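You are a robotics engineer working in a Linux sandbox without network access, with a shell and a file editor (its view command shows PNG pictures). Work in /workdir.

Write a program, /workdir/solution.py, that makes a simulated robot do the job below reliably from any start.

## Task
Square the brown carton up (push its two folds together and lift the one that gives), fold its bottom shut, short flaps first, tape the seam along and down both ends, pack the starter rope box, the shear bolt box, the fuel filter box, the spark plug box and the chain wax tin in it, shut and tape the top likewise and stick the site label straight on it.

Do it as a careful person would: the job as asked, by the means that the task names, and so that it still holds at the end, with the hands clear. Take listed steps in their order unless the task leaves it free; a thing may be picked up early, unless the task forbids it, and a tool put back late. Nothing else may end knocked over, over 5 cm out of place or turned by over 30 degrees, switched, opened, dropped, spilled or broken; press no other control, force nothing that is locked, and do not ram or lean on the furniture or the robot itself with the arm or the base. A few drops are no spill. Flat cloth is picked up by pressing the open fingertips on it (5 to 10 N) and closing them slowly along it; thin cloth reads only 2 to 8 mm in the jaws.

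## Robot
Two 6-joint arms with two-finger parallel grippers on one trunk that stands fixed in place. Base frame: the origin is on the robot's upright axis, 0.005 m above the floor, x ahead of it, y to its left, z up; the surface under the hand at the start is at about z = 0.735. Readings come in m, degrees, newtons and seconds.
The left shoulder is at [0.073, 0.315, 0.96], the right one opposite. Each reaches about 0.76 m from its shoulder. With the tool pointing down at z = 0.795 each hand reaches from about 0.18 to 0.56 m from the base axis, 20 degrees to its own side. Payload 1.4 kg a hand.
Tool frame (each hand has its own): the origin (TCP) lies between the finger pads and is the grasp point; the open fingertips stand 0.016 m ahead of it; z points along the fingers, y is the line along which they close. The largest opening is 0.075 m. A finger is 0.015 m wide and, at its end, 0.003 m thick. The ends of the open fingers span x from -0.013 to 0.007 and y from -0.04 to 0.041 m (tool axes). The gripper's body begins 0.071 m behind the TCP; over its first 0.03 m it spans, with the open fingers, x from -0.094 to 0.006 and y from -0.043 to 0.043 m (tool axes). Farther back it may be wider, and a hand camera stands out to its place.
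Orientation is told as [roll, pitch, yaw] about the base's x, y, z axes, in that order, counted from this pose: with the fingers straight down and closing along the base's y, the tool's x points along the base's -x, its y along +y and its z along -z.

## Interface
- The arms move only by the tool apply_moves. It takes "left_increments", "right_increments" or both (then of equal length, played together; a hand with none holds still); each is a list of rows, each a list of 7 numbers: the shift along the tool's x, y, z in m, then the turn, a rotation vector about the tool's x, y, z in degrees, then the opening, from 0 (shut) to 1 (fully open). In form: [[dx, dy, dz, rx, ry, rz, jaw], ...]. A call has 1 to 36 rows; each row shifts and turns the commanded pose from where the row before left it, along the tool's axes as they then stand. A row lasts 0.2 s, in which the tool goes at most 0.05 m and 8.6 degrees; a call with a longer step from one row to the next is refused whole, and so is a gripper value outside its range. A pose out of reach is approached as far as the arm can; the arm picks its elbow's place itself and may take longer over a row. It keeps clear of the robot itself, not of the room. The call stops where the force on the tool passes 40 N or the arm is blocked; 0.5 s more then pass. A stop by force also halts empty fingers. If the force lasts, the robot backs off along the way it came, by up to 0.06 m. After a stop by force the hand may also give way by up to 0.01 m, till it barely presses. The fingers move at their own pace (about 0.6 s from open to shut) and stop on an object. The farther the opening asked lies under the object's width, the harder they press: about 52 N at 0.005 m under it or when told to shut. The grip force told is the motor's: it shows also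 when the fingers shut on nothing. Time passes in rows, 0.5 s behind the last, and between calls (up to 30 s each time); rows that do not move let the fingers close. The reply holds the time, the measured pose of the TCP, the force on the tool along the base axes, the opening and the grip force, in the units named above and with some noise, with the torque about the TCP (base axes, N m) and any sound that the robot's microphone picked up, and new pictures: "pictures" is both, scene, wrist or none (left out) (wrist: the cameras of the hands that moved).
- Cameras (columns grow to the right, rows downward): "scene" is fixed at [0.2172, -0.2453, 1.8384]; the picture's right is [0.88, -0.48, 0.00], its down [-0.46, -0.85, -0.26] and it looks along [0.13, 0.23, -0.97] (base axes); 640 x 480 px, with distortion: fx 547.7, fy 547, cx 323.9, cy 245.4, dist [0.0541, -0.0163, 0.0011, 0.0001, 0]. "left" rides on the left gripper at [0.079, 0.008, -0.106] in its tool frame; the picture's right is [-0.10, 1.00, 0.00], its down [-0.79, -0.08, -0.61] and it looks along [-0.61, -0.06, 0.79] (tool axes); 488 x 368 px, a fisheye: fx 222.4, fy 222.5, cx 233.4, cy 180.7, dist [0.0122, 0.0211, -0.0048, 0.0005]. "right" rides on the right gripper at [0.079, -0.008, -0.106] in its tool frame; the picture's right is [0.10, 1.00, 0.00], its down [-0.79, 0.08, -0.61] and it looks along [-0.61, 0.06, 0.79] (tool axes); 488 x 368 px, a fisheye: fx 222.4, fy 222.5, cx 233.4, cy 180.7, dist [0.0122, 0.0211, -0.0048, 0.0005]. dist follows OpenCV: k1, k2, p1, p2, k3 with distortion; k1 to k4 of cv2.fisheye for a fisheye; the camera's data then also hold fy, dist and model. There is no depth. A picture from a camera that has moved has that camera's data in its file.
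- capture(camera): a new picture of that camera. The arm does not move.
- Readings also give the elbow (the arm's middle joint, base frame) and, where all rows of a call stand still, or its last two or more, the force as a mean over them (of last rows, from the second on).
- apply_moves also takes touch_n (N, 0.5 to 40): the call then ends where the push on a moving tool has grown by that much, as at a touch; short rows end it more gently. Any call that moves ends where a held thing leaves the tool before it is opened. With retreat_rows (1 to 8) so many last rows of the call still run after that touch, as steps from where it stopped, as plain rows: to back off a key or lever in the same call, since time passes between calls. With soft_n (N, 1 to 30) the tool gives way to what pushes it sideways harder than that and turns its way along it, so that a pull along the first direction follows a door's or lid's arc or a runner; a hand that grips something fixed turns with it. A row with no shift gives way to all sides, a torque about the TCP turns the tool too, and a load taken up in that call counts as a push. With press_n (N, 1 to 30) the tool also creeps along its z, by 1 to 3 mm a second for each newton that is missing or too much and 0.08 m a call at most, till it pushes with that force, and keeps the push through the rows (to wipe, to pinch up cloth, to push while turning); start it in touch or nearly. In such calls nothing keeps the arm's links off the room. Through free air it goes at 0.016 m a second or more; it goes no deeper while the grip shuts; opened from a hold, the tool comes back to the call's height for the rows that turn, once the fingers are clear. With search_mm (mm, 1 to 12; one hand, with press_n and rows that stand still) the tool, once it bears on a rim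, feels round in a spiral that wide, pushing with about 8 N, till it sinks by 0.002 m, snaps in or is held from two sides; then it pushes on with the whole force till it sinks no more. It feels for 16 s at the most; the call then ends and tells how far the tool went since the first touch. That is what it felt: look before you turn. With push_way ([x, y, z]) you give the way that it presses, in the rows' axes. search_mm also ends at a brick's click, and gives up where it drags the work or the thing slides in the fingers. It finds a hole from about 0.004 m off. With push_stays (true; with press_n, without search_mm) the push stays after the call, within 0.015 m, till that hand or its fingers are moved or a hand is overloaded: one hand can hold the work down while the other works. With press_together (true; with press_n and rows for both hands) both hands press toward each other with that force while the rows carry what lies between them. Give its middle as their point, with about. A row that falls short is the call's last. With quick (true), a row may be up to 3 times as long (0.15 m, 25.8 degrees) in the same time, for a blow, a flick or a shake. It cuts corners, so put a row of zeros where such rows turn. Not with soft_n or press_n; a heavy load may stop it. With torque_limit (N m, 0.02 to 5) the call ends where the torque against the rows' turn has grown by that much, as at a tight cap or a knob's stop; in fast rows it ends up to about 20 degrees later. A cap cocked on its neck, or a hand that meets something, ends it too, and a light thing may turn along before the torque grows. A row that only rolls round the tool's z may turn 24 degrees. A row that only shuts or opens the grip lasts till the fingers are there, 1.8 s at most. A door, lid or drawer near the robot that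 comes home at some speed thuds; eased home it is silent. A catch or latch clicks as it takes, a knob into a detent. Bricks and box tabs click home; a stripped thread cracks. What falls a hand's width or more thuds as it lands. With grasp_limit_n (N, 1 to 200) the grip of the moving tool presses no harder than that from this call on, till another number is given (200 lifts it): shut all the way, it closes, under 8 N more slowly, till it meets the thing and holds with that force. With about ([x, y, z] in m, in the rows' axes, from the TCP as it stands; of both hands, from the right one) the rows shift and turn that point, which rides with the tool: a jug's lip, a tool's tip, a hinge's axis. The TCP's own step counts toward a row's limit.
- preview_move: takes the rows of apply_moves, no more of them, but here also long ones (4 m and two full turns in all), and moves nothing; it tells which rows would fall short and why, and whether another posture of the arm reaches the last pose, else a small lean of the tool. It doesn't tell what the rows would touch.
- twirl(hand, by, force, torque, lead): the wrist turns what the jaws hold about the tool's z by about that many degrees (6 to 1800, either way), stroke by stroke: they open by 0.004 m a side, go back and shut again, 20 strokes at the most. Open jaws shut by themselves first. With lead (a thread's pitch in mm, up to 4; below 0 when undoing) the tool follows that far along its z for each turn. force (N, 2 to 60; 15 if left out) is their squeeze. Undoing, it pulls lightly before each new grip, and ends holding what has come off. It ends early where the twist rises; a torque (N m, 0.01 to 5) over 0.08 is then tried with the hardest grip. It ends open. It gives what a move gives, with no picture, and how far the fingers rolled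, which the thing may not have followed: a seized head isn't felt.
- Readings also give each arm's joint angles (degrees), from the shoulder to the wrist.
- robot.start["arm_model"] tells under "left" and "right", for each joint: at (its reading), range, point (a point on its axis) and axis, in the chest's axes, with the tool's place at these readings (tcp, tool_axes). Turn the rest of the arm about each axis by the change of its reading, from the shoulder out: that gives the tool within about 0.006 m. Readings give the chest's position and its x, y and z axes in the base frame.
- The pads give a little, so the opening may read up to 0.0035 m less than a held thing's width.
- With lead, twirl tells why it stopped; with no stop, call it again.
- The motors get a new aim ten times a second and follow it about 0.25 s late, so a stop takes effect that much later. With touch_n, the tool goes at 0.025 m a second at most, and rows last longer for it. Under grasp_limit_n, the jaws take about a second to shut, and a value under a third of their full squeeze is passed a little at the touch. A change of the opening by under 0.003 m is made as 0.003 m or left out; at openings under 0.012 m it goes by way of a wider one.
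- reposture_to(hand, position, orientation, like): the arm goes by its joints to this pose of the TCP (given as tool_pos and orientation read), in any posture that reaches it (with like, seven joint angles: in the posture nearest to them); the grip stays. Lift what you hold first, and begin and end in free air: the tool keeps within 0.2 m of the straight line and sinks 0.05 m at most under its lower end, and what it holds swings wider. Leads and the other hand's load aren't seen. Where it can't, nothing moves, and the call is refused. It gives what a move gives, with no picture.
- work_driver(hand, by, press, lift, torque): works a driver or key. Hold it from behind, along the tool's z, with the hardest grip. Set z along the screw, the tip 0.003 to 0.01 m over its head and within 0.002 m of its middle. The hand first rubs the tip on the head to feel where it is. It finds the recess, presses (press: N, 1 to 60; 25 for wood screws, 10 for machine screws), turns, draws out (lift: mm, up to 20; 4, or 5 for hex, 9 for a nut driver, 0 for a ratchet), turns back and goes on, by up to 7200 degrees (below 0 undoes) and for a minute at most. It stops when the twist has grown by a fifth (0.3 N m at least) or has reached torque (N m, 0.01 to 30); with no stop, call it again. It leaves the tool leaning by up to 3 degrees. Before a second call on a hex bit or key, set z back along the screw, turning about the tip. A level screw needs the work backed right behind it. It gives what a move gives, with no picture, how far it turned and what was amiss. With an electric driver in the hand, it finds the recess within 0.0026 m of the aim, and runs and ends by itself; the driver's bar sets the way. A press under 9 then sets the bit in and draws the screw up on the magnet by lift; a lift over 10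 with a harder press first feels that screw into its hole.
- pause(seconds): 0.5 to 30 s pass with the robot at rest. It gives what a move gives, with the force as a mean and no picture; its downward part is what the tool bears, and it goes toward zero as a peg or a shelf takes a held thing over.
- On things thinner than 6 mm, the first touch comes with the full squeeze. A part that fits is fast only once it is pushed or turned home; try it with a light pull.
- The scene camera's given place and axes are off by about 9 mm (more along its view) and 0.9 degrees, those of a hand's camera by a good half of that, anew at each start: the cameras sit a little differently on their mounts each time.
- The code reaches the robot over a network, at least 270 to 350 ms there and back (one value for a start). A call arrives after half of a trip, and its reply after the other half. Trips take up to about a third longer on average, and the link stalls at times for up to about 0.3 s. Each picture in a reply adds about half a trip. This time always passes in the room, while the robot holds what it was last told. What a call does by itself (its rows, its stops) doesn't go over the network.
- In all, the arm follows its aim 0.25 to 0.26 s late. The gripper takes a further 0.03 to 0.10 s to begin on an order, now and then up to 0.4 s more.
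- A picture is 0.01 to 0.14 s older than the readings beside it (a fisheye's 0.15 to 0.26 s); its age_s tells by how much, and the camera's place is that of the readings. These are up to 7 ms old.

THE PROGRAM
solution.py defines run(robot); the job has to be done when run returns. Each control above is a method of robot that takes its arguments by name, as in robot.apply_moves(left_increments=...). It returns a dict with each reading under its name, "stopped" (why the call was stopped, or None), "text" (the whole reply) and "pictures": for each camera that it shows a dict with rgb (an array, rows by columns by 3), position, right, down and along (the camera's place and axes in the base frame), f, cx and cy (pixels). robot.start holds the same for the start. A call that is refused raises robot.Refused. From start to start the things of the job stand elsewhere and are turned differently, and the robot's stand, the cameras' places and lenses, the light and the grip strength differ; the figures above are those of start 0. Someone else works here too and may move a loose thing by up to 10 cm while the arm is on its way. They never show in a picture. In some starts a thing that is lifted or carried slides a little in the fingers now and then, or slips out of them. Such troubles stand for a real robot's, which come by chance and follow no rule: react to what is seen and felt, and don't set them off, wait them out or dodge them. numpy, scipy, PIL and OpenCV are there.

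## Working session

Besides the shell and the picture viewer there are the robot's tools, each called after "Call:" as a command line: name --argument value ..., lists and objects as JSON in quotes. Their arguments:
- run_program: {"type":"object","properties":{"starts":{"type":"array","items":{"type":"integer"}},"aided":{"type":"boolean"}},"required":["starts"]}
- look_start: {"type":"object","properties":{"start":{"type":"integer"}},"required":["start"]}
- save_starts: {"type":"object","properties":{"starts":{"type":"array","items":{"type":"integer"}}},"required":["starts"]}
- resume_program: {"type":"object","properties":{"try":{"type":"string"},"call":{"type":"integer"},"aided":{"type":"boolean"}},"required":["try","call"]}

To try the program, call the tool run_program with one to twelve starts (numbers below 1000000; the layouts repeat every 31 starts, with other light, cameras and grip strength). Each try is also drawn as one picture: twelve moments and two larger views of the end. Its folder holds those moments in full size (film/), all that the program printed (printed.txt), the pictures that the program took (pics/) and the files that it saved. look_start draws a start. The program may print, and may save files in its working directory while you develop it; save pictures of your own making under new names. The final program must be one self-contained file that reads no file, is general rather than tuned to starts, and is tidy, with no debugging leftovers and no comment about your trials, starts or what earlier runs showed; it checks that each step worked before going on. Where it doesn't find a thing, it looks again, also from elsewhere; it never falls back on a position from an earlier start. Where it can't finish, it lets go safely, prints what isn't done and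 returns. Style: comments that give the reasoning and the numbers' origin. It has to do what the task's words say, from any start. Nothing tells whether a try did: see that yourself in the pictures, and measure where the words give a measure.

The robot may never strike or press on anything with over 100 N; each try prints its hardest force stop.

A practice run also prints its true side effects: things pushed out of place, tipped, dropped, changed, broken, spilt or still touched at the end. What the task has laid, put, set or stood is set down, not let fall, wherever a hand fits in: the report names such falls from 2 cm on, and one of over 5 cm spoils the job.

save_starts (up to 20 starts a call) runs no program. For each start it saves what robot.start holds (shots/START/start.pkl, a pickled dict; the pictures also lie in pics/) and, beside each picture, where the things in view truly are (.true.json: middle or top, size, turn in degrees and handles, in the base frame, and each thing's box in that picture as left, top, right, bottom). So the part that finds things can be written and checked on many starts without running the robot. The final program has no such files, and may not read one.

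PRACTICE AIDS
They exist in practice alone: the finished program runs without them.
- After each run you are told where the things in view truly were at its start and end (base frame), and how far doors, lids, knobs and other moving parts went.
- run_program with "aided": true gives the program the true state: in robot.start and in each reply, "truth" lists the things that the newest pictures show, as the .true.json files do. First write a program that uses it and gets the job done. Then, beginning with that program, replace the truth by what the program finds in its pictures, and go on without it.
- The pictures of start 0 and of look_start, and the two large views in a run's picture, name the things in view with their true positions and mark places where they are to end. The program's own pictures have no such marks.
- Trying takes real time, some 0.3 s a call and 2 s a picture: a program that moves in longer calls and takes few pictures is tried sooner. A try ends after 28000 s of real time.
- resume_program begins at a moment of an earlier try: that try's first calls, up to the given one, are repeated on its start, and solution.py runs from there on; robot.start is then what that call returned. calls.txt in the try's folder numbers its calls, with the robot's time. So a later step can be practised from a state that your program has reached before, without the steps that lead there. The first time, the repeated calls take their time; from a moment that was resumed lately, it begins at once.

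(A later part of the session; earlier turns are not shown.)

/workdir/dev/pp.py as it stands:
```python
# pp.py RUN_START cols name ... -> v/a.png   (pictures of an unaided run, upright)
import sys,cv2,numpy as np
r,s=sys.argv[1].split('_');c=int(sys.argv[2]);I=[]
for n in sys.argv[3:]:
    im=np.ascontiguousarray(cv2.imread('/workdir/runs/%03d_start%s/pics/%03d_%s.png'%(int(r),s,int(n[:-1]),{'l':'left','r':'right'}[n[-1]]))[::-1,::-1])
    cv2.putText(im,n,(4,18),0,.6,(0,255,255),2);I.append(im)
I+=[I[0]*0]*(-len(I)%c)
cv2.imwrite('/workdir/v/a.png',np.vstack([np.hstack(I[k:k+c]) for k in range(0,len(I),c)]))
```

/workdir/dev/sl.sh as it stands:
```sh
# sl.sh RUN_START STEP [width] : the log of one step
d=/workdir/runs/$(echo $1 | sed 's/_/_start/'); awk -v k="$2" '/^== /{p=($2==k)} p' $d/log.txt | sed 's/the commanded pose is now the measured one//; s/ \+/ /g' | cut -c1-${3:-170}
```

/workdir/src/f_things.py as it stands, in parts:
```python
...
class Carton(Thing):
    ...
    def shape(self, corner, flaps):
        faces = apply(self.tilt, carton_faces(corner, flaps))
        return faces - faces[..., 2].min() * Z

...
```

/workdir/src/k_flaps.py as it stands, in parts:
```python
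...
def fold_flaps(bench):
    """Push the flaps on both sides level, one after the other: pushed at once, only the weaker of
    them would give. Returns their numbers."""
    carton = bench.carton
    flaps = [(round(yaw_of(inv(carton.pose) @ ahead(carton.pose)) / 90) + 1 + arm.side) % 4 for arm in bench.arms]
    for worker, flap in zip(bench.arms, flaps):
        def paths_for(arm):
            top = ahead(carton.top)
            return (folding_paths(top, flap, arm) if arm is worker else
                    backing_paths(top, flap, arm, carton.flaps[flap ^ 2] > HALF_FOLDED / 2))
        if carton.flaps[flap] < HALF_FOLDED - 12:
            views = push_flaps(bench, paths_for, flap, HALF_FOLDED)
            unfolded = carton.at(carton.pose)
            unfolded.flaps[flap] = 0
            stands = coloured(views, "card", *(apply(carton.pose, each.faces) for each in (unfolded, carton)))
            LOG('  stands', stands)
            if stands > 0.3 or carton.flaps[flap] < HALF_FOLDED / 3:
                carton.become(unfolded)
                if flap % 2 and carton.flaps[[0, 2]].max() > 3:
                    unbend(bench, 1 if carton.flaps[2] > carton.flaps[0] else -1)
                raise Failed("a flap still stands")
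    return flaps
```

```bash
cd /workdir && sed -i 's/carton.flaps\[\[0, 2\]\].max() > 3/carton.flaps[[0, 2]].max() > 2/' src/k_flaps.py; python3 dev/pp.py 162_227 4 73l 77l 89l 111l 73r 77r 89r 111r; cat src/i_squaring.py; sed -n '1,/^def astride/p' src/j_spots.py; awk 'NR>=50{printf "%s:%s%s ", $1,$2,substr($4,1,1)}' runs/162_start227/calls.txt; sh dev/sl.sh 163_227 2 150
```

```text
# ---------------------------------------------------------------- squaring the carton up

# The carton lies on one long wall. Its left fold stays on the table; the right one rises. Shut
# fingertips hardly slide on card or table, so they land first, push only then, and follow the card.
# As the tube goes over to the left it is slid to the right, so that it stays above where it lay.
SLIDE = 0.085
NEARLY_FLAT = 18  # up to this angle the tube opens only under a hard push
SQUARE_ENOUGH = 77  # from here the short flaps push the walls square as they go down
# A crease springs back by some 50 degrees: from 135 to about square. The stages give the corner's
# angle, the share of the slide, and how hard the right fold is pushed to the left and down.
SQUARING = [(42, 0, 10, 2.8), (55, 0, 7, 2.5), (70, 0, 4.5, 2), (80, 0, 4, 2), (88, 0.4, 3.5, 2),
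            (100, 1, 3, 2), (107, 1, 3, 7), (120, 1, 2, 8), *[(145, 1, 1, 9)] * 12, (120, 1, 0, 3), (100, 1, 0, 0)]


def diagonal(corner):
    """From the left fold's hinge to the right one's."""
    return np.array([LONG + SHORT * cos(corner), 0, SHORT * sin(corner)])


def left_fold(pose, corner=2):
    """A frame on the table under the lying carton's left fold, x to the right and y away."""
    return pose @ shift(-diagonal(corner)[0] / 2)


def squaring_paths(frame, goal, corner, arm):
    """On the flat carton a push has a lever of only 3 mm to open it, and none at all if it bears on
    the card's outer edges. So each hand pokes its fold with one corner of its tips, tilted such that
    this is as high as the hinge when they stand on the table: 4 mm on the left, 9 mm on the right.
    The right hand is open, so that its other finger can bear down on the tube once it leans over."""
    stages = [(max(angle, corner), between(frame, goal, share), np.array([push, 0, press]))
              for angle, share, push, press in SQUARING]

    def stopping(pitch, lean):
        def at(there, x, z, force=NO_FORCE):
            return touching(there, [x, 0, z], hand(0 * Z, 103, pitch, lean), [0.006, -0.002, TIP], force)
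        # The tips stand on the table while the wall is a ramp; later the hand draws back from it.
        x = -0.004 - CARD * sin(corner)
        return [at(frame, x, 0.08), *[at(frame, x, 0.003)] * 2,
                *(at(there, x, 0.003, push[0] * (X - Z) / 2 - 2 * Z) if angle < 80 else
                  at(there, -0.007 - 0.0024 * max(angle - 100, 0), 0.012, push[0] * X * (angle < 110))
                  for angle, there, push in stages), at(goal, -0.04, 0.07)]

    def pushing(pitch, lean):
        gap = 0.017 / sin(lean) / cos(pitch)  # the upper tip is 17 mm higher than the lower one

        def at(there, angle, x, z=0.0, force=NO_FORCE):
            return touching(there, diagonal(angle) + [x, 0, CARD * (angle < NEARLY_FLAT) + z],
                            hand(0 * Z, 103, pitch, lean), [-0.009, -gap / 2, TIP], force, gap)
        flat = corner < NEARLY_FLAT
        return [at(frame, corner, 0.012, 0.08), at(frame, 2, 0.007) if flat else at(frame, corner, 0.019),
                at(frame, corner, -0.008 * flat),
                *(at(there, angle, 0, 0, -push) for angle, there, push in stages),
                at(goal, 80, 0.03, 0.05)]

    if arm.side > 0:
        paths = [stopping(pitch, -44) for pitch in (20, 10, 30, 40)]
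    else:
        paths = [pushing(*tilt) for tilt in ((32, 24), (34, 17), (29, 30))]
    return [(k / 1000, path) for k, path in enumerate(paths)]


def sliding_paths(start, end, arm):
    """A fingertip grips the card about three times as well as the table does."""
    for pitch, out, far in itertools.product((20, 30, 40, 5), (0.15, 0.11), (-0.03, 0.03)):
        def on(frame, height, force=NO_FORCE):
            return touching(frame, [-out * arm.side, far, 0.013 + height], hand(0 * Z, 90, pitch), force=force)
        drag = 1.2 * unit(change_of(start, end)[:3]) - 2 * Z
        yield abs(pitch - 20) / 1e4 + (0.15 - out) / 50, [
            on(start, 0.09), on(start, 0), on(start, 0, -2 * Z), on(end, 0, drag), on(end, 0), on(end, 0.07)]


def squaring_needs(bench):
    fold = left_fold(np.eye(4))
    return [Need(arm, squaring_paths(fold, fold @ shift(SLIDE), 2, arm)) for arm in bench.arms]


def place_to_square_up(bench):
    """Where the flat carton should lie for both hands to have room at its folds, and one to raise it."""
    carton, blocks, across = bench.carton, bench.fixtures(), turn(Z, CROSSWISE)
    tube = carton.at(left_fold(across) @ shift(SLIDE + LONG / 2))
    tube.corner = 90
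    needs = squaring_needs(bench)
    pinches = pinching_needs(bench, tube, across)

    def room_for(pose):
        # The near flaps may hang over the table's edge, but not the walls.
        spare = standing_room(bench, carton, [pose], overhang=0.055)[0] + 0.005
        if spare > 0:
            spare = min(spare, room_at(pose, needs, blocks) - 0.003)
        return min(spare, max(room_at(pose, [need], blocks) for need in pinches)) if spare > 0 else spare

    changes = itertools.product(np.arange(-5, 6) * 0.02, np.arange(-5, 3) * 0.025, (0, -8, 8))
    return choose([(np.hypot(x, y) / 50 + abs(yaw) / 8000 + 0.004 * bool(x or y or yaw),
                    carton.pose @ placed(x, y, 0, yaw)) for x, y, yaw in changes], room_for,
                  "square the carton up")


def make_room(bench):
    """Put aside what lies round the carton, and slide it to where it can be squared up."""
    carton = bench.carton
    for _ in range(4):
        pose = place_to_square_up(bench)
        LOG('  slide', change_of(carton.pose, pose)[[0, 1, 5]])
        make_way(bench, [hull(carton, pose, -0.003)], pose, squaring_needs(bench))
        if np.allclose(pose, carton.pose):
            return
        bench.move(bench.reach_for_carton(lambda arm: sliding_paths(carton.pose, pose, arm),
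                                          "slide the carton"), speed=0.06)
        carton.pose = pose
        bench.find(carton, bench.look())


def break_open(bench, stop, poke):
    """Push the flat carton's folds together and lift the right one. The card first comes up as one
    stiff plate, and gives at 12 to 20 N. Tells whether it did."""
    left, right = bench.arms
    way = bench.carton.pose[:3, :3]
    bench.move({arm: [arm.aim._replace(force=-3.5 * Z)] for arm in bench.arms})
    poke = off(poke, (right.pose - right.aim.pose)[2, 3] * Z, way @ [-2, 0, -1])
    bench.move({right: [off(poke, 0.015 * way[:, 0]), poke]}, speed=0.02)

    def squeeze(*stages):
        """The left tips bear on the table, whose friction takes half the push."""
        with contextlib.suppress(Failed):  # a jolt, as in bend_over
            bench.move({left: [stop._replace(force=way @ (force * (X - Z) / 2 - 2 * Z)) for _, force in stages],
                        right: [off(poke, way @ (fold - flat), -force * way @ unit(fold))
                                for fold, force in stages]}, speed=0.05)
        return norm(left.tip - right.tip)

    flat = diagonal(bench.carton.corner)
    raised = unit(diagonal(36)) * norm(flat)
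    rigid = squeeze((flat, 6), (raised, 7))
    gave = (bench.carton.corner > AJAR  # then it has given before
            or any(squeeze((raised, force)) < rigid - 0.008 for force in range(11, 27, 3)))
    LOG('gave', gave, norm(bench.right.aim.force), STATE(bench))
    if not gave:
        squeeze((raised, 7), (flat, 6), (flat, 0))
    return gave


def bend_over(bench, paths):
    """As the fold opens under the fingertip, a jolt may stop the call. The tube then stays between
    the hands, which go on from the stage that they have reached."""
    for _ in range(4):
        stage = np.argmin([norm((aim.pose - bench.right.pose)[:3, 3]) for aim in paths[bench.right][:-3]])
        with contextlib.suppress(Failed):
            return bench.move({arm: path[stage:] for arm, path in paths.items()}, speed=0.06)
    raise Failed("the carton jams")


def square_up(bench):
    """Open the tube, and bend it so far past square that it springs back to square."""
    carton = bench.carton
    if carton.corner < NEARLY_FLAT:
        make_room(bench)
    goal = left_fold(carton.pose, carton.corner) @ shift(SLIDE * (carton.corner < 45))
    paths = bench.reach_for_carton(
        lambda arm: squaring_paths(left_fold(carton.pose, carton.corner), goal, carton.corner, arm),
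        "square the carton up")
    bench.move({arm: path[:2] for arm, path in paths.items()}, speed=0.06, grasp_limit_n=200)
    flat = carton.corner < NEARLY_FLAT
    if not flat or break_open(bench, *(path[2] for path in paths.values())):
        bend_over(bench, {arm: path[2 + flat:] for arm, path in paths.items()})
        carton.corner, carton.pose = 85, goal @ shift(diagonal(85)[0] / 2)
    else:
        bench.move({arm: path[1::-1] for arm, path in paths.items()}, speed=0.06)
    bench.find(carton, bench.look())
    if carton.corner < SQUARE_ENOUGH:
        raise Failed("the carton does not stay square")


# ---------------------------------------------------------------- moving the carton

# Each piece of work wants the carton at a spot of its own: with its long side pointing away from
# the robot, or across. A need is an arm's choice of paths for that work, in the carton's frame.
LENGTHWISE, CROSSWISE = 0, -90
Need = namedtuple("Need", "arm options load", defaults=(Load(),))
ENOUGH = 0.008  # clearance that covers a hand's usual miss
MOVE_COST = 0.01  # so much more room is worth moving the carton for


def turned_to(pose, yaw, period=180):
    """Of the poses that differ by half turns, or by quarter turns, the one nearest to a yaw."""
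    return pose @ turn(Z, period * round((yaw - yaw_of(pose)) / period))


def ahead(pose):
    return turned_to(pose, 0, 90)


def options_at(spot, need):
    return [(cost, carried(spot, path)) for cost, path in need.options]


def room_at(spot, needs, blocks):
    spare = AMPLE
    for need in needs:
        if spare > 0:
            spare = min(spare, best_room(need.arm, options_at(spot, need), blocks, need.load))
    return spare


def score_at(spot, need, blocks):
    """The room for a need, less what the path costs that gives it."""
    return rate(options_at(spot, need), lambda path: room(need.arm, path, blocks)).score


def with_later(spare, spot, later, blocks):
    """Needs that could be met elsewhere count only once there is enough room for the others."""
    return min(spare, max(room_at(spot, later, blocks), 0) + ENOUGH) if spare > ENOUGH else spare


def make_way(bench, keep_out, spot=np.eye(4), needs=(), things=None):
    """Put aside the loose things that lie in some blocks or leave no room for some needs."""
    staying = bench.fixtures()
    swept = [each for need in needs for each in swept_by(
        need.arm, best_path(need.arm, options_at(spot, need), staying, need.load) or [], need.load)]
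    least = min(room_at(spot, needs, staying), ENOUGH)
    for thing in bench.loose if things is None else things:
        if thing.pose is None:
            continue
        if (distance_to(keep_out, balls_on(thing.blocks())) < ENOUGH
                or room_at(spot, needs, staying + thing.blocks()) < least):
            LOG('  park', thing.name)
            persist(put, bench, thing, parking_places(bench, thing, keep_out + swept))
        staying += thing.blocks()


def hull(carton, pose, margin):
    at, half = block(*carton.boxes[0], pose)
    return at, half + margin


def standing_room(bench, carton, poses, keep_free=(), overhang=0.02):
    """The room round the carton at each of some poses; it may overhang the table by a little."""
    around = moved(np.array(poses), balls_on([block(*carton.boxes[0])]))
    return np.minimum(distance_to([*bench.fixtures(), *keep_free], around) - 0.005,
                      bench.on_table(around).min(1) + overhang)


def spots_for(bench, carton, yaw, keep_free=()):
    """Where the carton can stand. A spot costs more the farther off and the tighter it is, and for
    each loose thing that lies there."""
    spots = np.array([placed(x, y, 0, yaw + turned) for x in np.arange(0.28, 0.57, 0.02)
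                      for y in np.arange(-0.3, 0.31, 0.025) for turned in range(-36, 37, 6)])
    spare = standing_room(bench, carton, spots, keep_free)
    spots, spare = spots[spare > 0.005], spare[spare > 0.005]
    costs = (np.maximum(AMPLE - spare, 0) + norm((spots - carton.pose)[:, :3, 3]) / 60
             + np.abs(wrap(yaw_of(spots) - yaw)) / 3e4)
    for thing in bench.loose:
        if thing.pose is not None:
            apart = distance_to([hull(carton, np.eye(4), 0.05)], moved(inv(spots), balls_on(thing.blocks())))
            costs += (0.004 if thing is bench.gun else 0.002) * (apart < 0)
    return list(zip(costs, spots))


def pinch_flap(bench, arm, path, grip):
    """Go to a path's second aim and shut the jaws on a flap there. Returns the rest of the path."""
    bench.move({arm: path[:2]}, speed=0.08)
    DBG('astride')
    bench.shut(arm, grip)
    DBG('pinched')
    if not 0.001 < arm.gap < path[1].gap - 0.025:
        bench.move({arm: [path[1]] * 3 + path[:1]}, speed=0.08)
        raise Failed("the fingers missed the flap")
    return path[2:]


def rolling(carton, goal, angles, shares):
    """The carton's frames as it is tipped over its far lower edge and drawn part way to a goal."""
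    start = ahead(carton.pose)
    far = apply(inv(start) @ carton.pose, carton.faces)[..., 0].max()
    edges = start @ shift(far), goal @ shift(-carton.body[2, 3])
    return np.array([between(*edges, share) @ turn(Y, angle) @ shift(-far) for angle, share in zip(angles, shares)])


def raising_paths(carton, goal, arm):
    """A hand pinches the lying carton's upper flap and swings it up. It cannot come in level, so
    its jaws grip lightly, and close as the flap turns in line with them. Until then it presses the
    lower edge on the table, or the carton would whip round and out of the jaws."""
    rim = shift(-HEIGHT / 2 - FLAP, -SHORT / 2 * cos(carton.corner), 2 * carton.body[2, 3] - CARD / 2)
    angles = np.array([0, 0, 0, 0, 10, 20, 32, 45, 57, 68, 79, 90, 90, 90, 90, 90, 90])
    gaps = np.array([1, 1, *[0] * 11, 1, 1, 1, 1])
    for dip, in_line in ((20, 20), (32, 20), (44, 20), (55, 32)):
        askew = dip * np.maximum(1 - angles / in_line, 0)
        across = 0.026 * sin(askew) / cos(askew)  # how much of the opening the flap takes up
        rolled = rolling(carton, goal, angles, np.interp(angles, [in_line, 75], [0, 1])) @ rim
        presses = rolled[:, :3, :3] @ [2, 0, -2.3] * ((angles > 0) & (angles <= in_line))[:, None]
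        rolled[0] = rolled[0] @ shift(-0.04)
        rolled[2:-5, 2, 3] += 0.004
        rolled[-1, 2, 3] += 0.055
        frames = rolled @ turn(Y, askew - 90) @ np.array([shift(width / 2) for width in across])
        for pitch, along in itertools.product((25, 40, 10, 50), (0, 0.035, -0.035)):
            yield (dip - 20) / 4000 + abs(pitch - 25) / 1e4 + abs(along) / 20, list(map(
                Aim, frames @ hand([0, along, -0.026], -90 * arm.side, pitch), gaps * (across + 0.037), presses))


def pinching_needs(bench, carton, frame):
    """How either hand begins to raise the lying carton, told in some frame."""
    return [Need(arm, [(cost, carried(inv(frame), path[:7]))
                       for cost, path in raising_paths(carton, ahead(carton.pose), arm)]) for arm in bench.arms]


def astride(hinge, arm, place, push, pitch, lean, gap):
50:153.8a 51:155.1a 52:163.2a 53:169.4a 54:170.5a 55:176.5a 56:182.6a 57:183.7a 58:185.7a 59:189.3a 60:190.4a 61:193.0a 62:194.0r 63:195.1r 64:196.2a 65:197.9a 66:204.8a 67:205.9a 68:212.6a 69:213.7a 70:216.0a 71:217.1a 72:224.0a 73:225.0a 74:228.8a 75:229.9a 76:246.6a 77:247.7a 78:263.8a 79:265.0a 80:272.3a 81:273.4a 82:291.1a 83:296.3a 84:297.3a 85:301.8a 86:302.9a 87:303.9a 88:305.0a 89:306.1a 90:307.1a 91:313.9a == 2 stand it on end #54 t=167 cpu=30
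 tip [ 0.4 -0.05] -96 ['right'] 0.015
 fit #57 carton [ 0.398 -0.058] [-96 87 0 1 2 1] m0.96 1348 d[1 3 0] lw=87 brown=[0.406, -0.057] -96
 > astride #58 t=182 |l e[0 1 0] 0d F[ 0 -1 -2] g0 |r e[ 1 1 -1] 0d F[-2 -2 1] g62 lw=87 brown=[0.406, -0.057] -96
 > pinched #60 t=186 |l e[0 1 0] 0d F[-1 -1 -2] g0 |r e[7 7 9] 2d F[-1 1 1] g21 bbf=-6 lw=87 brown=[0.412, -0.056] -97
 became 0.902 0.4525
 fit #64 carton [ 0.406 -0.032] [-96 80 0 0 0 0] m0.86 1307 d[0 0 0] lw=79 brown=[0.337, -0.013] -96
```

View /workdir/v/a.png

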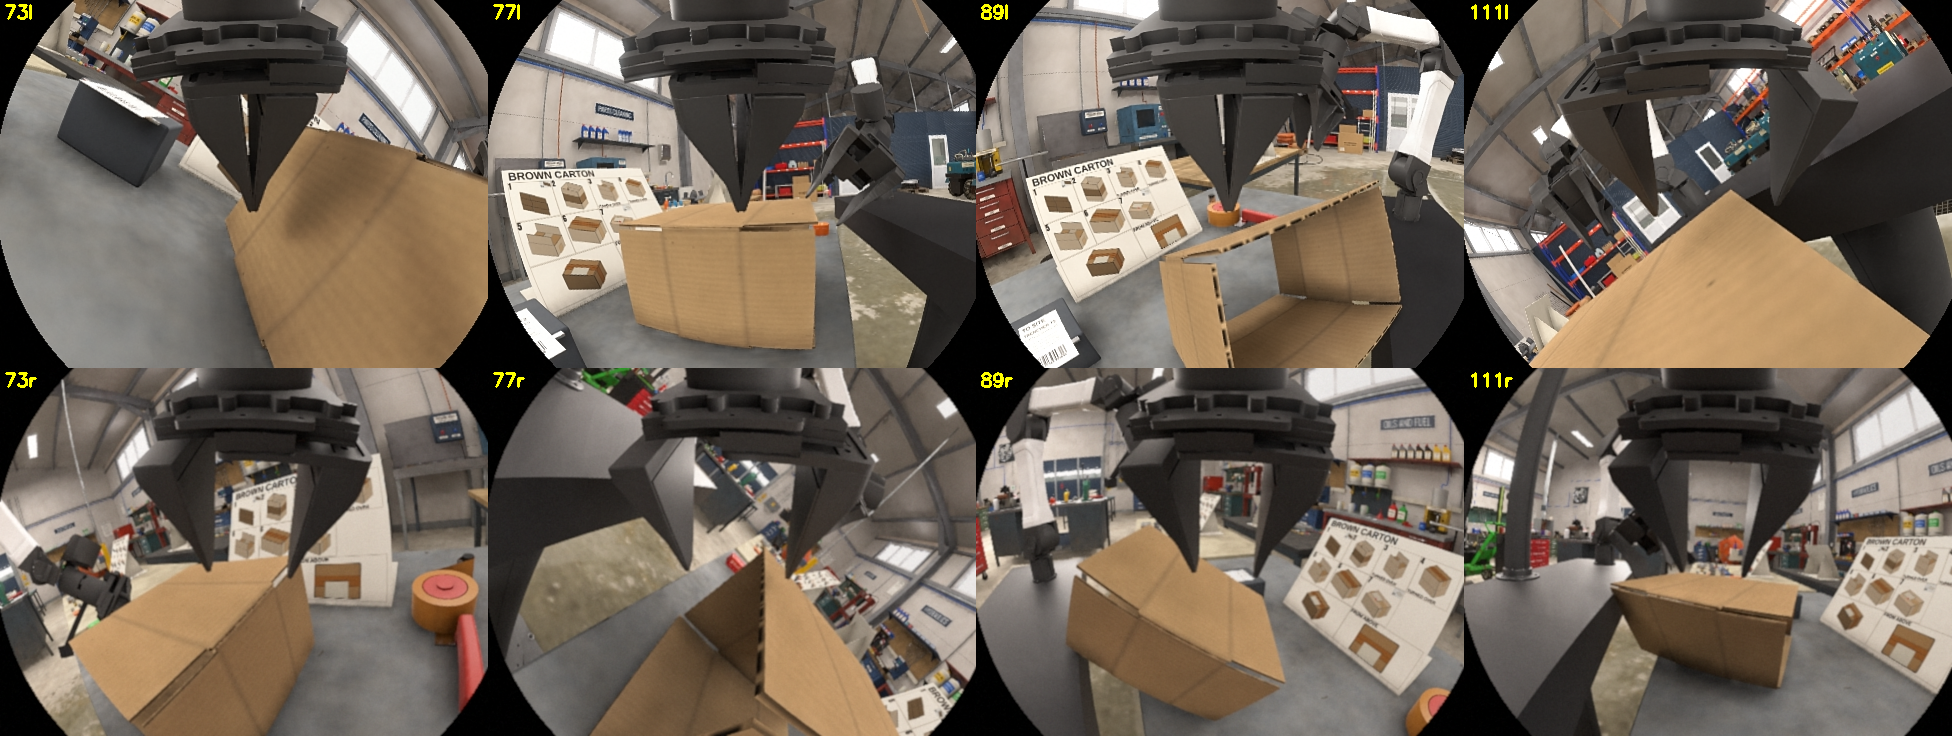

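```bash
cd /workdir && cat > dev/peek_only.py <<'E'
def run(robot):
    s=robot.start
    print({k:v for k,v in s.items() if k in('t','stopped','right_tool_pos','right_orientation','right_finger_gap','left_tool_pos','left_finger_gap','heard')})
    for c in ('left','right','scene'):
        r=robot.capture(camera=c)
    print({k:v for k,v in robot.pause(seconds=.5).items() if k in('right_tool_pos','right_finger_gap')})
E
cp dev/peek_only.py solution.py
```

```text
(no output)
```

Call:
resume_program --try "162_start227" --call 64

```text
start 227: the program ran to its end; ended at 199 s after 4 calls; force stops 0; side effects: sp carton back bottom is still touched; picture: runs/165_start227/film.png
truly, at the start (base frame, m): brown carton middle [0.426, 0.021, 0.737], turned -101.0 degrees; starter rope box middle [0.487, 0.37, 0.747], turned -33.0 degrees; brown carton inside top [0.382, 0.029, 0.814], turned -101.0 degrees; shear bolt box middle [0.371, 0.429, 0.75], turned -177.0 degrees; fuel filter box middle [0.416, 0.199, 0.754], turned 159.0 degrees; spark plug box middle [0.403, 0.295, 0.748], turned 174.0 degrees; chain wax tin middle [0.207, -0.452, 0.753], turned 79.0 degrees; site label middle [0.569, 0.213, 0.811], turned -101.0 degrees; brown carton back bottom flap middle [0.311, -0.11, 0.746], turned to 0.0 degrees (shut 90.0, open 0.0); brown carton right bottom flap middle [0.308, -0.146, 0.74], turned to -0.0 degrees (shut 90.0, open 0.0); brown carton back wall middle [0.398, -0.127, 0.746], turned to 178.0 degrees (shut 90.0, open 0.0); brown carton front bottom flap middle [0.339, 0.037, 0.737], turned to 0.0 degrees (shut 90.0, open 0.0); brown carton right wall middle [0.392, -0.162, 0.74], turned to 2.0 degrees (shut 90.0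, open 0.0); brown carton left bottom flap middle [0.349, 0.071, 0.744], turned to 0.0 degrees (shut 90.0, open 0.0); brown carton left wall middle [0.432, 0.055, 0.744], turned to 2.0 degrees (shut 90.0, open 0.0); brown carton back top flap middle [0.486, -0.143, 0.746], turned to 0.0 degrees (shut 90.0, open 0.0)
truly, at the end (base frame, m): brown carton middle [0.421, -0.056, 0.754], turned -94.0 degrees; starter rope box middle [0.487, 0.37, 0.747], turned -33.0 degrees; shear bolt box middle [0.371, 0.429, 0.75], turned -177.0 degrees; fuel filter box middle [0.454, 0.499, 0.754], turned 172.0 degrees; spark plug box middle [0.403, 0.295, 0.748], turned 174.0 degrees; chain wax tin middle [0.207, -0.452, 0.753], turned 79.0 degrees; site label middle [0.569, 0.213, 0.811], turned -101.0 degrees; brown carton back bottom flap middle [0.363, -0.069, 0.927], turned to -10.7 degrees (shut 90.0, open 0.0); brown carton back wall middle [0.448, -0.075, 0.904], turned to 96.9 degrees (shut 90.0, open 0.0); brown carton left bottom flap middle [0.359, 0.052, 0.845], turned to -0.0 degrees (shut 90.0, open 0.0); brown carton right bottom flap middle [0.343, -0.171, 0.844], turned to -0.0 degrees (shut 90.0, open 0.0); brown carton front bottom flap middle [0.334, -0.049, 0.771], turned to 1.2 degrees (shut 90.0, open 0.0); brown carton left wall middle [0.442, 0.046, 0.829], turned to 83.1 degrees (shut 90.0, open 0.0); brown carton right wall middle [0.426, -0.177, 0.829], turned to 83.1 degrees (shut 90.0, open 0.0); brown carton back top flap middle [0.535, -0.082, 0.888], turned to -0.0 degrees (shut 90.0, open 0.0); brown carton right top flap middle [0.509, -0.183, 0.813], turned to 0.0 degrees (shut 90.0, open 0.0)
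truly, parts that move: brown carton back bottom flap turns from 90 (shut) to 0 (open) degrees: 0 at the start, -12.9 to 0 on the way, -10.7 at the end; brown carton right bottom flap turns from 90 (shut) to 0 (open) degrees: -0 at the start, -0 to -0 on the way, -0 at the end; brown carton back wall turns from 90 (shut) to 0 (open) degrees: 178 at the start, 45 to 178 on the way, 96.9 at the end; brown carton front bottom flap turns from 90 (shut) to 0 (open) degrees: 0 at the start, 0 to 1.3 on the way, 1.2 at the end; brown carton right wall turns from 90 (shut) to 0 (open) degrees: 2 at the start, 2 to 135 on the way, 83.1 at the end; brown carton left bottom flap turns from 90 (shut) to 0 (open) degrees: 0 at the start, 0 to 0 on the way, -0 at the end; brown carton left wall turns from 90 (shut) to 0 (open) degrees: 2 at the start, 2 to 135 on the way, 83.1 at the end; brown carton back top flap turns from 90 (shut) to 0 (open) degrees: 0 at the start, 0 to 0 on the way, -0 at the end
{'stopped': None, 't': 196.2, 'left_tool_pos': [0.3514, 0.1427, 0.9359], 'left_finger_gap': 0.0, 'right_tool_pos': [0.3252, -0.072, 0.9555], 'right_orientation': [-69.9, -22.5, 121.2], 'right_finger_gap': 0.0056}
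{'right_tool_pos': [0.3252, -0.072, 0.9555], 'right_finger_gap': 0.0056}
```

```bash
cd /workdir && ls runs/165_start227/pics | tail -8; python3 - <<'E'
import glob,cv2,numpy as np
F=sorted(glob.glob('/workdir/runs/165_start227/pics/*.png'))[-3:]
I=[cv2.imread(f) for f in F];I=[cv2.resize(i,(490,368)) if i.shape[0]>400 else i[::-1,::-1] for i in I]
cv2.imwrite('/workdir/v/a.png',np.hstack(I))
E
```

```text
087_left.json
087_left.png
088_right.json
088_right.png
089_scene.json
089_scene.png
```

View /workdir/v/a.png

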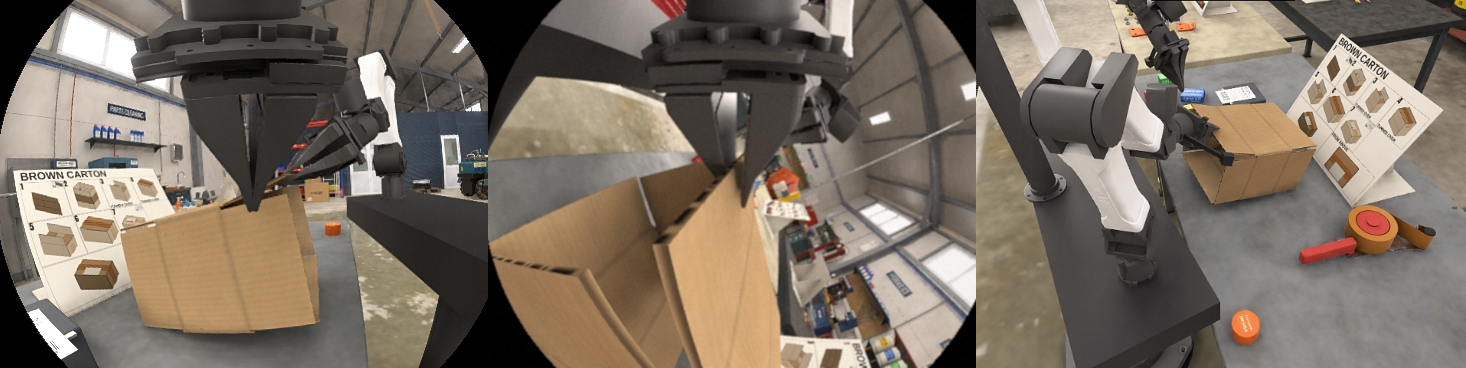

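```bash
cd /workdir && grep -l "While tipping" runs/1[3-6]*/printed.txt | tr '\n' ' '; echo; for r in 147 149 151 152 154 157 158 163; do for d in runs/${r}_*; do awk -v d=$d '/^== /{s=$2} /!! /{ if (s<5 || s==7 || s==13|| s==14 || s>16) print d, s, $0}' $d/log.txt; done; done | sed "s/runs\///;s/{'stopped': 'stopped in//;s/the commanded pose is now the measured one//" | cut -c1-230
```

```text
runs/130_start36/printed.txt runs/130_start37/printed.txt runs/130_start42/printed.txt runs/133_start43/printed.txt runs/133_start53/printed.txt runs/133_start54/printed.txt runs/133_start61/printed.txt runs/141_start99/printed.txt runs/145_start121/printed.txt runs/162_start227/printed.txt 
147_start142 1   !! #24  row 6 (right hand): the held thing left the tool; '} |l e[0 0 0] 0d F[-1 -2  0] g0 |r e[24 -3 78] 6d F[ 0  0 -1] g0
147_start143 1   !! #47  row 3 (right hand): the force on the tool passed its limit at 40 N (the readings are from after the stop); '} |l e[ 0 -1 -1] 0d F[-2  2  3] g0 |r e[-12  16   1] 2d F[ 1 -2  2] g49
149_start160 1   !! #50  row 1 (right hand): the force on the tool passed its limit at 40 N (the readings are from after the stop); '} |l e[-3 -1 -1] 1d F[-3  3  3] g0 |r e[-14   5  -6] 2d F[ 3 -1  1] g70
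151_start162 1   !! #52  row 21 (right hand): the held thing left the tool; '} |l e[-13 -81   9] 1d F[ 0 -1  1] g0 |r e[-1 77 42] 3d F[-2 -2  1] g70
152_start177 17   !! #328 {'right hand out of reach, approached as far as the arm can': 'row 9 (row 9: the arm would meet the other arm; short by 0.008 m and 2.0 degrees)'} |l e[0 1 0] 1d F[0 0 0] g0 |r e[  1   2 -54] 0d F[5 0 7] 
152_start177 17   !! #331 {'left hand out of reach, approached as far as the arm can': 'row 1 (row 1: the arm would meet the other arm; short by 0.004 m and 0.0 degrees)'} |l e[-2 -2 -2] 1d F[0 0 0] g11 |r e[0 0 0] 0d F[0 0 1] g18
152_start177 17   !! #334 {'left hand out of reach, approached as far as the arm can': 'row 1 (row 1: the arm would meet the other arm; short by 0.007 m and 1.0 degrees)'} |l e[1 1 0] 0d F[0 2 0] g11 |r e[0 0 0] 0d F[-2  0  0] g18
152_start182 1   !! #73  row 30 (right hand): the force on the tool passed its limit at 40 N (the readings are from after the stop); '} |l e[ -1 -13   3] 1d F[2 1 0] g0 |r e[-32 128   3] 5d F[1 0 2] g48
154_start195 1   !! #54  row 1 (right hand): the arm was blocked (hand on something outside); '} |l e[ 3  5 -1] 1d F[-2  5  6] g0 |r e[-42  66  16] 18d F[ 0 -1  0] g69
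154_start195 1   !! #57  row 13 (left hand): the force on the tool passed its limit at 61 N (the readings are from after the stop); '} |l e[-1 -5 -2] 6d F[1 1 1] g0 |r e[-14  38  33] 11d F[ 2 -3  2] g72
154_start195 1   !! #60  row 7 (left hand): the force on the tool passed its limit at 40 N (the readings are from after the stop); '} |l e[  5 -13   1] 3d F[0 0 1] g0 |r e[4 3 3] 1d F[ 2 -4  3] g73
154_start195 1   !! #63  row 6 (left hand): the force on the tool passed its limit at 40 N (the readings are from after the stop); '} |l e[-6  7  0] 1d F[ 3 -1 -3] g0 |r e[-3  9 -2] 1d F[ 4 -3  3] g72
157_start200 1   !! #48  row 2 (right hand): the held thing left the tool; '} |l e[-2  2 -2] 1d F[-1  1  2] g0 |r e[-40  72  31] 14d F[ 2 -2  0] g70
```

```bash
cd /workdir && wc -l src/* && cat src/b_motion.py
```

```text
   182 src/a_geometry.py
   221 src/b_motion.py
   173 src/c_cameras.py
   177 src/d_shapes.py
   225 src/e_sight.py
   277 src/f_things.py
   328 src/g_bench.py
   213 src/h_carrying.py
   171 src/i_squaring.py
   321 src/j_spots.py
   122 src/k_flaps.py
   204 src/l_taping.py
    72 src/m_packing.py
   126 src/n_label.py
    68 src/z_run.py
  2880 total


# ---------------------------------------------------------------- moving the arms

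# The joints give like springs (degrees per N m, from 80 and 10 N m per radian), and friction makes
# them trail their command by TRAIL. Unseen by the motors, the links bend by a further 7 % of that
# give and the gears have a little play. All this is fed forward, so that a hand gets to where it
# is sent and pushes there with the force that is asked.
GIVE = np.degrees(1 / np.array([80, 80, 80, 10, 10, 10]))
TRAIL = np.array([0.2, 0.68, 0.6, 0.46, 0.41, 0.37])
BEND, PLAY = 0.07 * GIVE, 0.12
SWEEP = np.array([1.7, 1.7, 1.4, 1, 1, 1])  # how far a degree of each joint moves the hand
NO_FORCE = np.zeros(3)
FINGERTIP = TIP * Z

# Where a hand is to go: the tool's pose, the jaws' gap (None keeps it), the force that it is to
# exert there and the point of the tool frame that exerts it.
Aim = namedtuple("Aim", "pose gap force at", defaults=(None, NO_FORCE, FINGERTIP))
# What a hand carries: its weight, and its centre of mass, pose and shape in the tool frame. If it
# droops, the hand is still that far from its place when the load first touches the table.
Load = namedtuple("Load", "thing weight centre seat blocks balls droop",
                  defaults=(None, 0.0, FINGERTIP, None, (), np.zeros((0, 4)), np.zeros(3)))


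class Arm(Chain):
    """One arm: what it was last told, what it reads, and how its readings are off."""

    def __init__(self, name, reply):
        super().__init__(SIDES[name], 0.74)  # good to a centimetre; the survey measures it
        self.name = name
        self.zero_error = np.zeros(6)
        self.heading = np.zeros(6)  # the way each joint last went, from -1 to 1
        self.load = Load()
        self.read(reply)
        self.command, self.astray = self.read_pose, False  # astray: the command is only a guess
        self.mount = inv(self.read_pose) @ camera_pose(reply["pictures"][name])
        self.aim = Aim(self.links(self.read_joints)[-1], OPENING)
        self.grey = None  # the table's colour in this hand's camera
        self.motor_aim = self.read_joints

    def read(self, reply):
        self.read_pose = shift(*reply[self.name + "_tool_pos"])
        turned = Rotation.from_euler("xyz", reply[self.name + "_orientation"], degrees=True)
        self.read_pose[:3, :3] = turned.as_matrix() * [-1, 1, -1]
        self.read_joints = np.delete(reply[self.name + "_joint angles"], 2)
        self.gap = reply[self.name + "_finger_gap"]

    def strain(self, q, aim):
        """The joint torques from load and push, and the joints' unread bending with them."""
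        frames = self.links(q)
        outer = (self.torques(frames, apply(frames[-1], aim.at), -aim.force)
                 + self.torques(frames, apply(frames[-1], self.load.centre), -self.load.weight * Z))
        total = outer + self.own_weight(frames)
        # The play is taken up the way the torque goes; an unloaded link lags behind its motor.
        return outer, BEND * total + PLAY * np.tanh(total * GIVE * 9 - self.heading * 2)

    @property
    def joints(self):
        q = self.read_joints + self.zero_error
        return q + self.strain(q, self.aim)[1]

    @property
    def pose(self):
        return self.links(self.joints)[-1]

    @property
    def tip(self):
        return apply(self.pose, FINGERTIP)

    @property
    def miss(self):
        """How far the point that it works with is from its aim."""
        return apply(self.pose, self.aim.at) - apply(self.aim.pose, self.aim.at)

    def command_for(self, aim):
        """The pose, as the robot reads poses, to which it has to be sent to reach an aim."""
        q, margin = self.joints_for(aim.pose)
        if margin < -4:  # more than any zero error could make up for
            raise Failed(f"the {self.name} hand cannot reach that far")
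        outer, bent = self.strain(q, aim)
        q = q - self.zero_error - GIVE * outer
        self.heading = np.clip(self.heading + (q - self.motor_aim) / 0.12, -1, 1)
        self.motor_aim = q
        # The elbow is kept a little bent: stretched, it could go over to the other side.
        q = np.clip(q - bent + TRAIL * self.heading, JOINT_LOW + [1, 1, 18, 1, 1, 1], JOINT_HIGH - 1)
        return Chain(self.side).links(q)[-1]

    def increment(self, command, gap):
        row = [*change_of(self.command, command).tolist(), float(gap / OPENING)]
        self.command, self.aim = command, self.aim._replace(gap=gap)
        return row


def off(aim, way, force=NO_FORCE):
    """An aim moved some way; it pushes only if a force is given."""
    return Aim(shift(*way) @ aim.pose, aim.gap, force, aim.at)


def touching(frame, place, attitude, point=FINGERTIP, force=NO_FORCE, gap=0.0):
    """The aim that puts a point of the fingers at a place, all told in a frame."""
    return Aim(frame @ shift(*place - apply(attitude, point)) @ attitude, gap, frame[:3, :3] @ force,
               np.array(point))


def blend(a, b, share):
    """An aim part of the way from a to b; b's point of action goes along a straight line."""
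    at = shift(*b.at)
    return Aim(between(a.pose @ at, b.pose @ at, share) @ inv(at), a.gap if b.gap is None else b.gap,
               a.force + (b.force - a.force) * share, b.at)


def rows_needed(a, b, step, swing):
    change = change_of(a, b)
    return int(max(norm(change[:3]) / step, norm(change[3:]) / swing) + 0.999)


def in_step(paths, speed, rest):
    """Each arm's aims along its path, in rows of 0.2 s; a turn counts as a shift 0.2 m from its
    axis, and a force builds up by 2 N a row at most."""
    ways = {arm: [arm.aim] for arm in paths}
    for k in range(max(map(len, paths.values())) + rest):
        legs = [(ways[arm][-1], path[min(k, len(path) - 1)]) for arm, path in paths.items()]
        count = max(max(rows_needed(a.pose, b.pose, 0.2 * speed, np.degrees(speed)),
                        int(norm(b.force - a.force) / 2), 1) for a, b in legs)
        for way, (a, b) in zip(ways.values(), legs):
            way += [blend(a, b, (n + 1) / count) for n in range(count)]
    return {arm: way[1:] for arm, way in ways.items()}


def within_limits(rows):
    """Rows of (command, gap) for each arm, cut up where they pass the robot's 0.05 m or 8.6 degrees."""
    short, last = [], {arm: (arm.command, None) for arm in rows[0]}
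    for row in rows:
        parts = max(1, *(rows_needed(last[arm][0], row[arm][0], 0.049, 8.5) for arm in row))
        short += [{arm: (between(last[arm][0], command, (n + 1) / parts), gap)
                   for arm, (command, gap) in row.items()} for n in range(parts)]
        last = row
    return short


def eased(routes):
    """Joint angles, row by row, along lines from each arm's aim through its route: 9 degrees a row,
    with four rows to gather speed and as many to lose it, so that no load is shaken loose."""
    routes = {arm: np.array([arm.joints_for(arm.aim.pose)[0], *route]) for arm, route in routes.items()}
    along = {arm: np.r_[0, np.cumsum(norm(np.diff(route, axis=0) * SWEEP))]
             for arm, route in routes.items()}
    count = int(max(way[-1] for way in along.values()) / 9) + 4
    shares = np.cumsum(np.minimum(np.minimum(np.arange(count) + 1, count - np.arange(count)), 4))
    return {arm: np.transpose([np.interp(shares / shares[-1] * along[arm][-1], along[arm], column)
                               for column in route.T]) for arm, route in routes.items()}


class Rig:
    """The robot with both its arms."""

    def __init__(self, robot):
        self.robot = robot
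        self.left, self.right = self.arms = [Arm(name, robot.start) for name in SIDES]

    def call(self, control, **arguments):
        try:
            reply = getattr(self.robot, control)(**arguments)
        except self.robot.Refused as refusal:
            raise Failed(f"{control} was refused: {refusal}") from refusal
        for arm in self.arms:
            arm.read(reply)
        return reply

    def move(self, paths, speed=0.12, rest=0, **options):
        """Take arms through their lists of aims, in step with each other, and then stand still
        for some rows. Returns the last reply, with all that was heard on the way."""
        ways, heard = in_step(paths, speed, rest), ""
        rows = within_limits([{arm: (arm.command_for(aim), aim.gap) for arm, aim in zip(ways, aims)}
                              for aims in zip(*ways.values())])
        for first in range(0, len(rows), 36):  # the most that a call takes
            part = {arm.name + "_increments": [arm.increment(*row[arm]) for row in rows[first:first + 36]]
                    for arm in paths}
            reply = self.call("apply_moves", **part, **options)
            heard += str(reply.get("heard") or "")
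            if reply["stopped"] or any("out of reach" in key for key in reply):
                self.lose_track(self.arms)
                raise Failed(f"a move ended early ({reply['stopped'] or 'out of reach'})")
        for arm, way in ways.items():
            arm.aim = way[-1]
        return dict(reply, heard=heard)

    def lose_track(self, arms):
        """After a broken-off call both hands' commands are unknown; going to the pose as read sets
        one. Near the other arm the robot may refuse that."""
        for arm in arms:
            arm.command, arm.astray = arm.read_pose, True
            angles = Rotation.from_matrix(arm.command[:3, :3] * [-1, 1, -1]).as_euler("xyz", degrees=True)
            with contextlib.suppress(Failed):
                self.call("reposture_to", hand=arm.name, position=arm.command[:3, 3].tolist(),
                          orientation=angles.tolist())
                arm.astray = False
            arm.aim = Aim(arm.pose, arm.aim.gap)

    def shut(self, arm, grip):
        """Shut the jaws with some force; the reply may come while they still creep."""
        for _ in range(5):
            before = arm.gap
            self.move({arm: [arm.aim._replace(gap=0)]}, grasp_limit_n=grip)
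            if before - arm.gap < 0.001:
                return

    def swing(self, ways, gap=None):
        """Take arms through joint angles, one set of them a row."""
        paths = {arm: [Aim(pose, gap) for pose in arm.links(way)[:, -1]] for arm, way in ways.items()}
        self.lose_track([arm for arm in ways if arm.astray])
        self.move(paths, speed=0.5)
        if astray := [arm for arm in ways if arm.astray]:
            self.lose_track(astray)
            self.move({arm: paths[arm][-1:] for arm in astray})

    def look(self, arms=None):
        """New views from the hands' cameras. A picture is up to 0.26 s old and the arm trails by
        as much again, so the arms first stand still."""
        arms = arms or self.arms
        reply = self.move({arm: [arm.aim] for arm in arms}, pictures="wrist")
        return [View(reply["pictures"][arm.name], arm, self.arms) for arm in arms]
```

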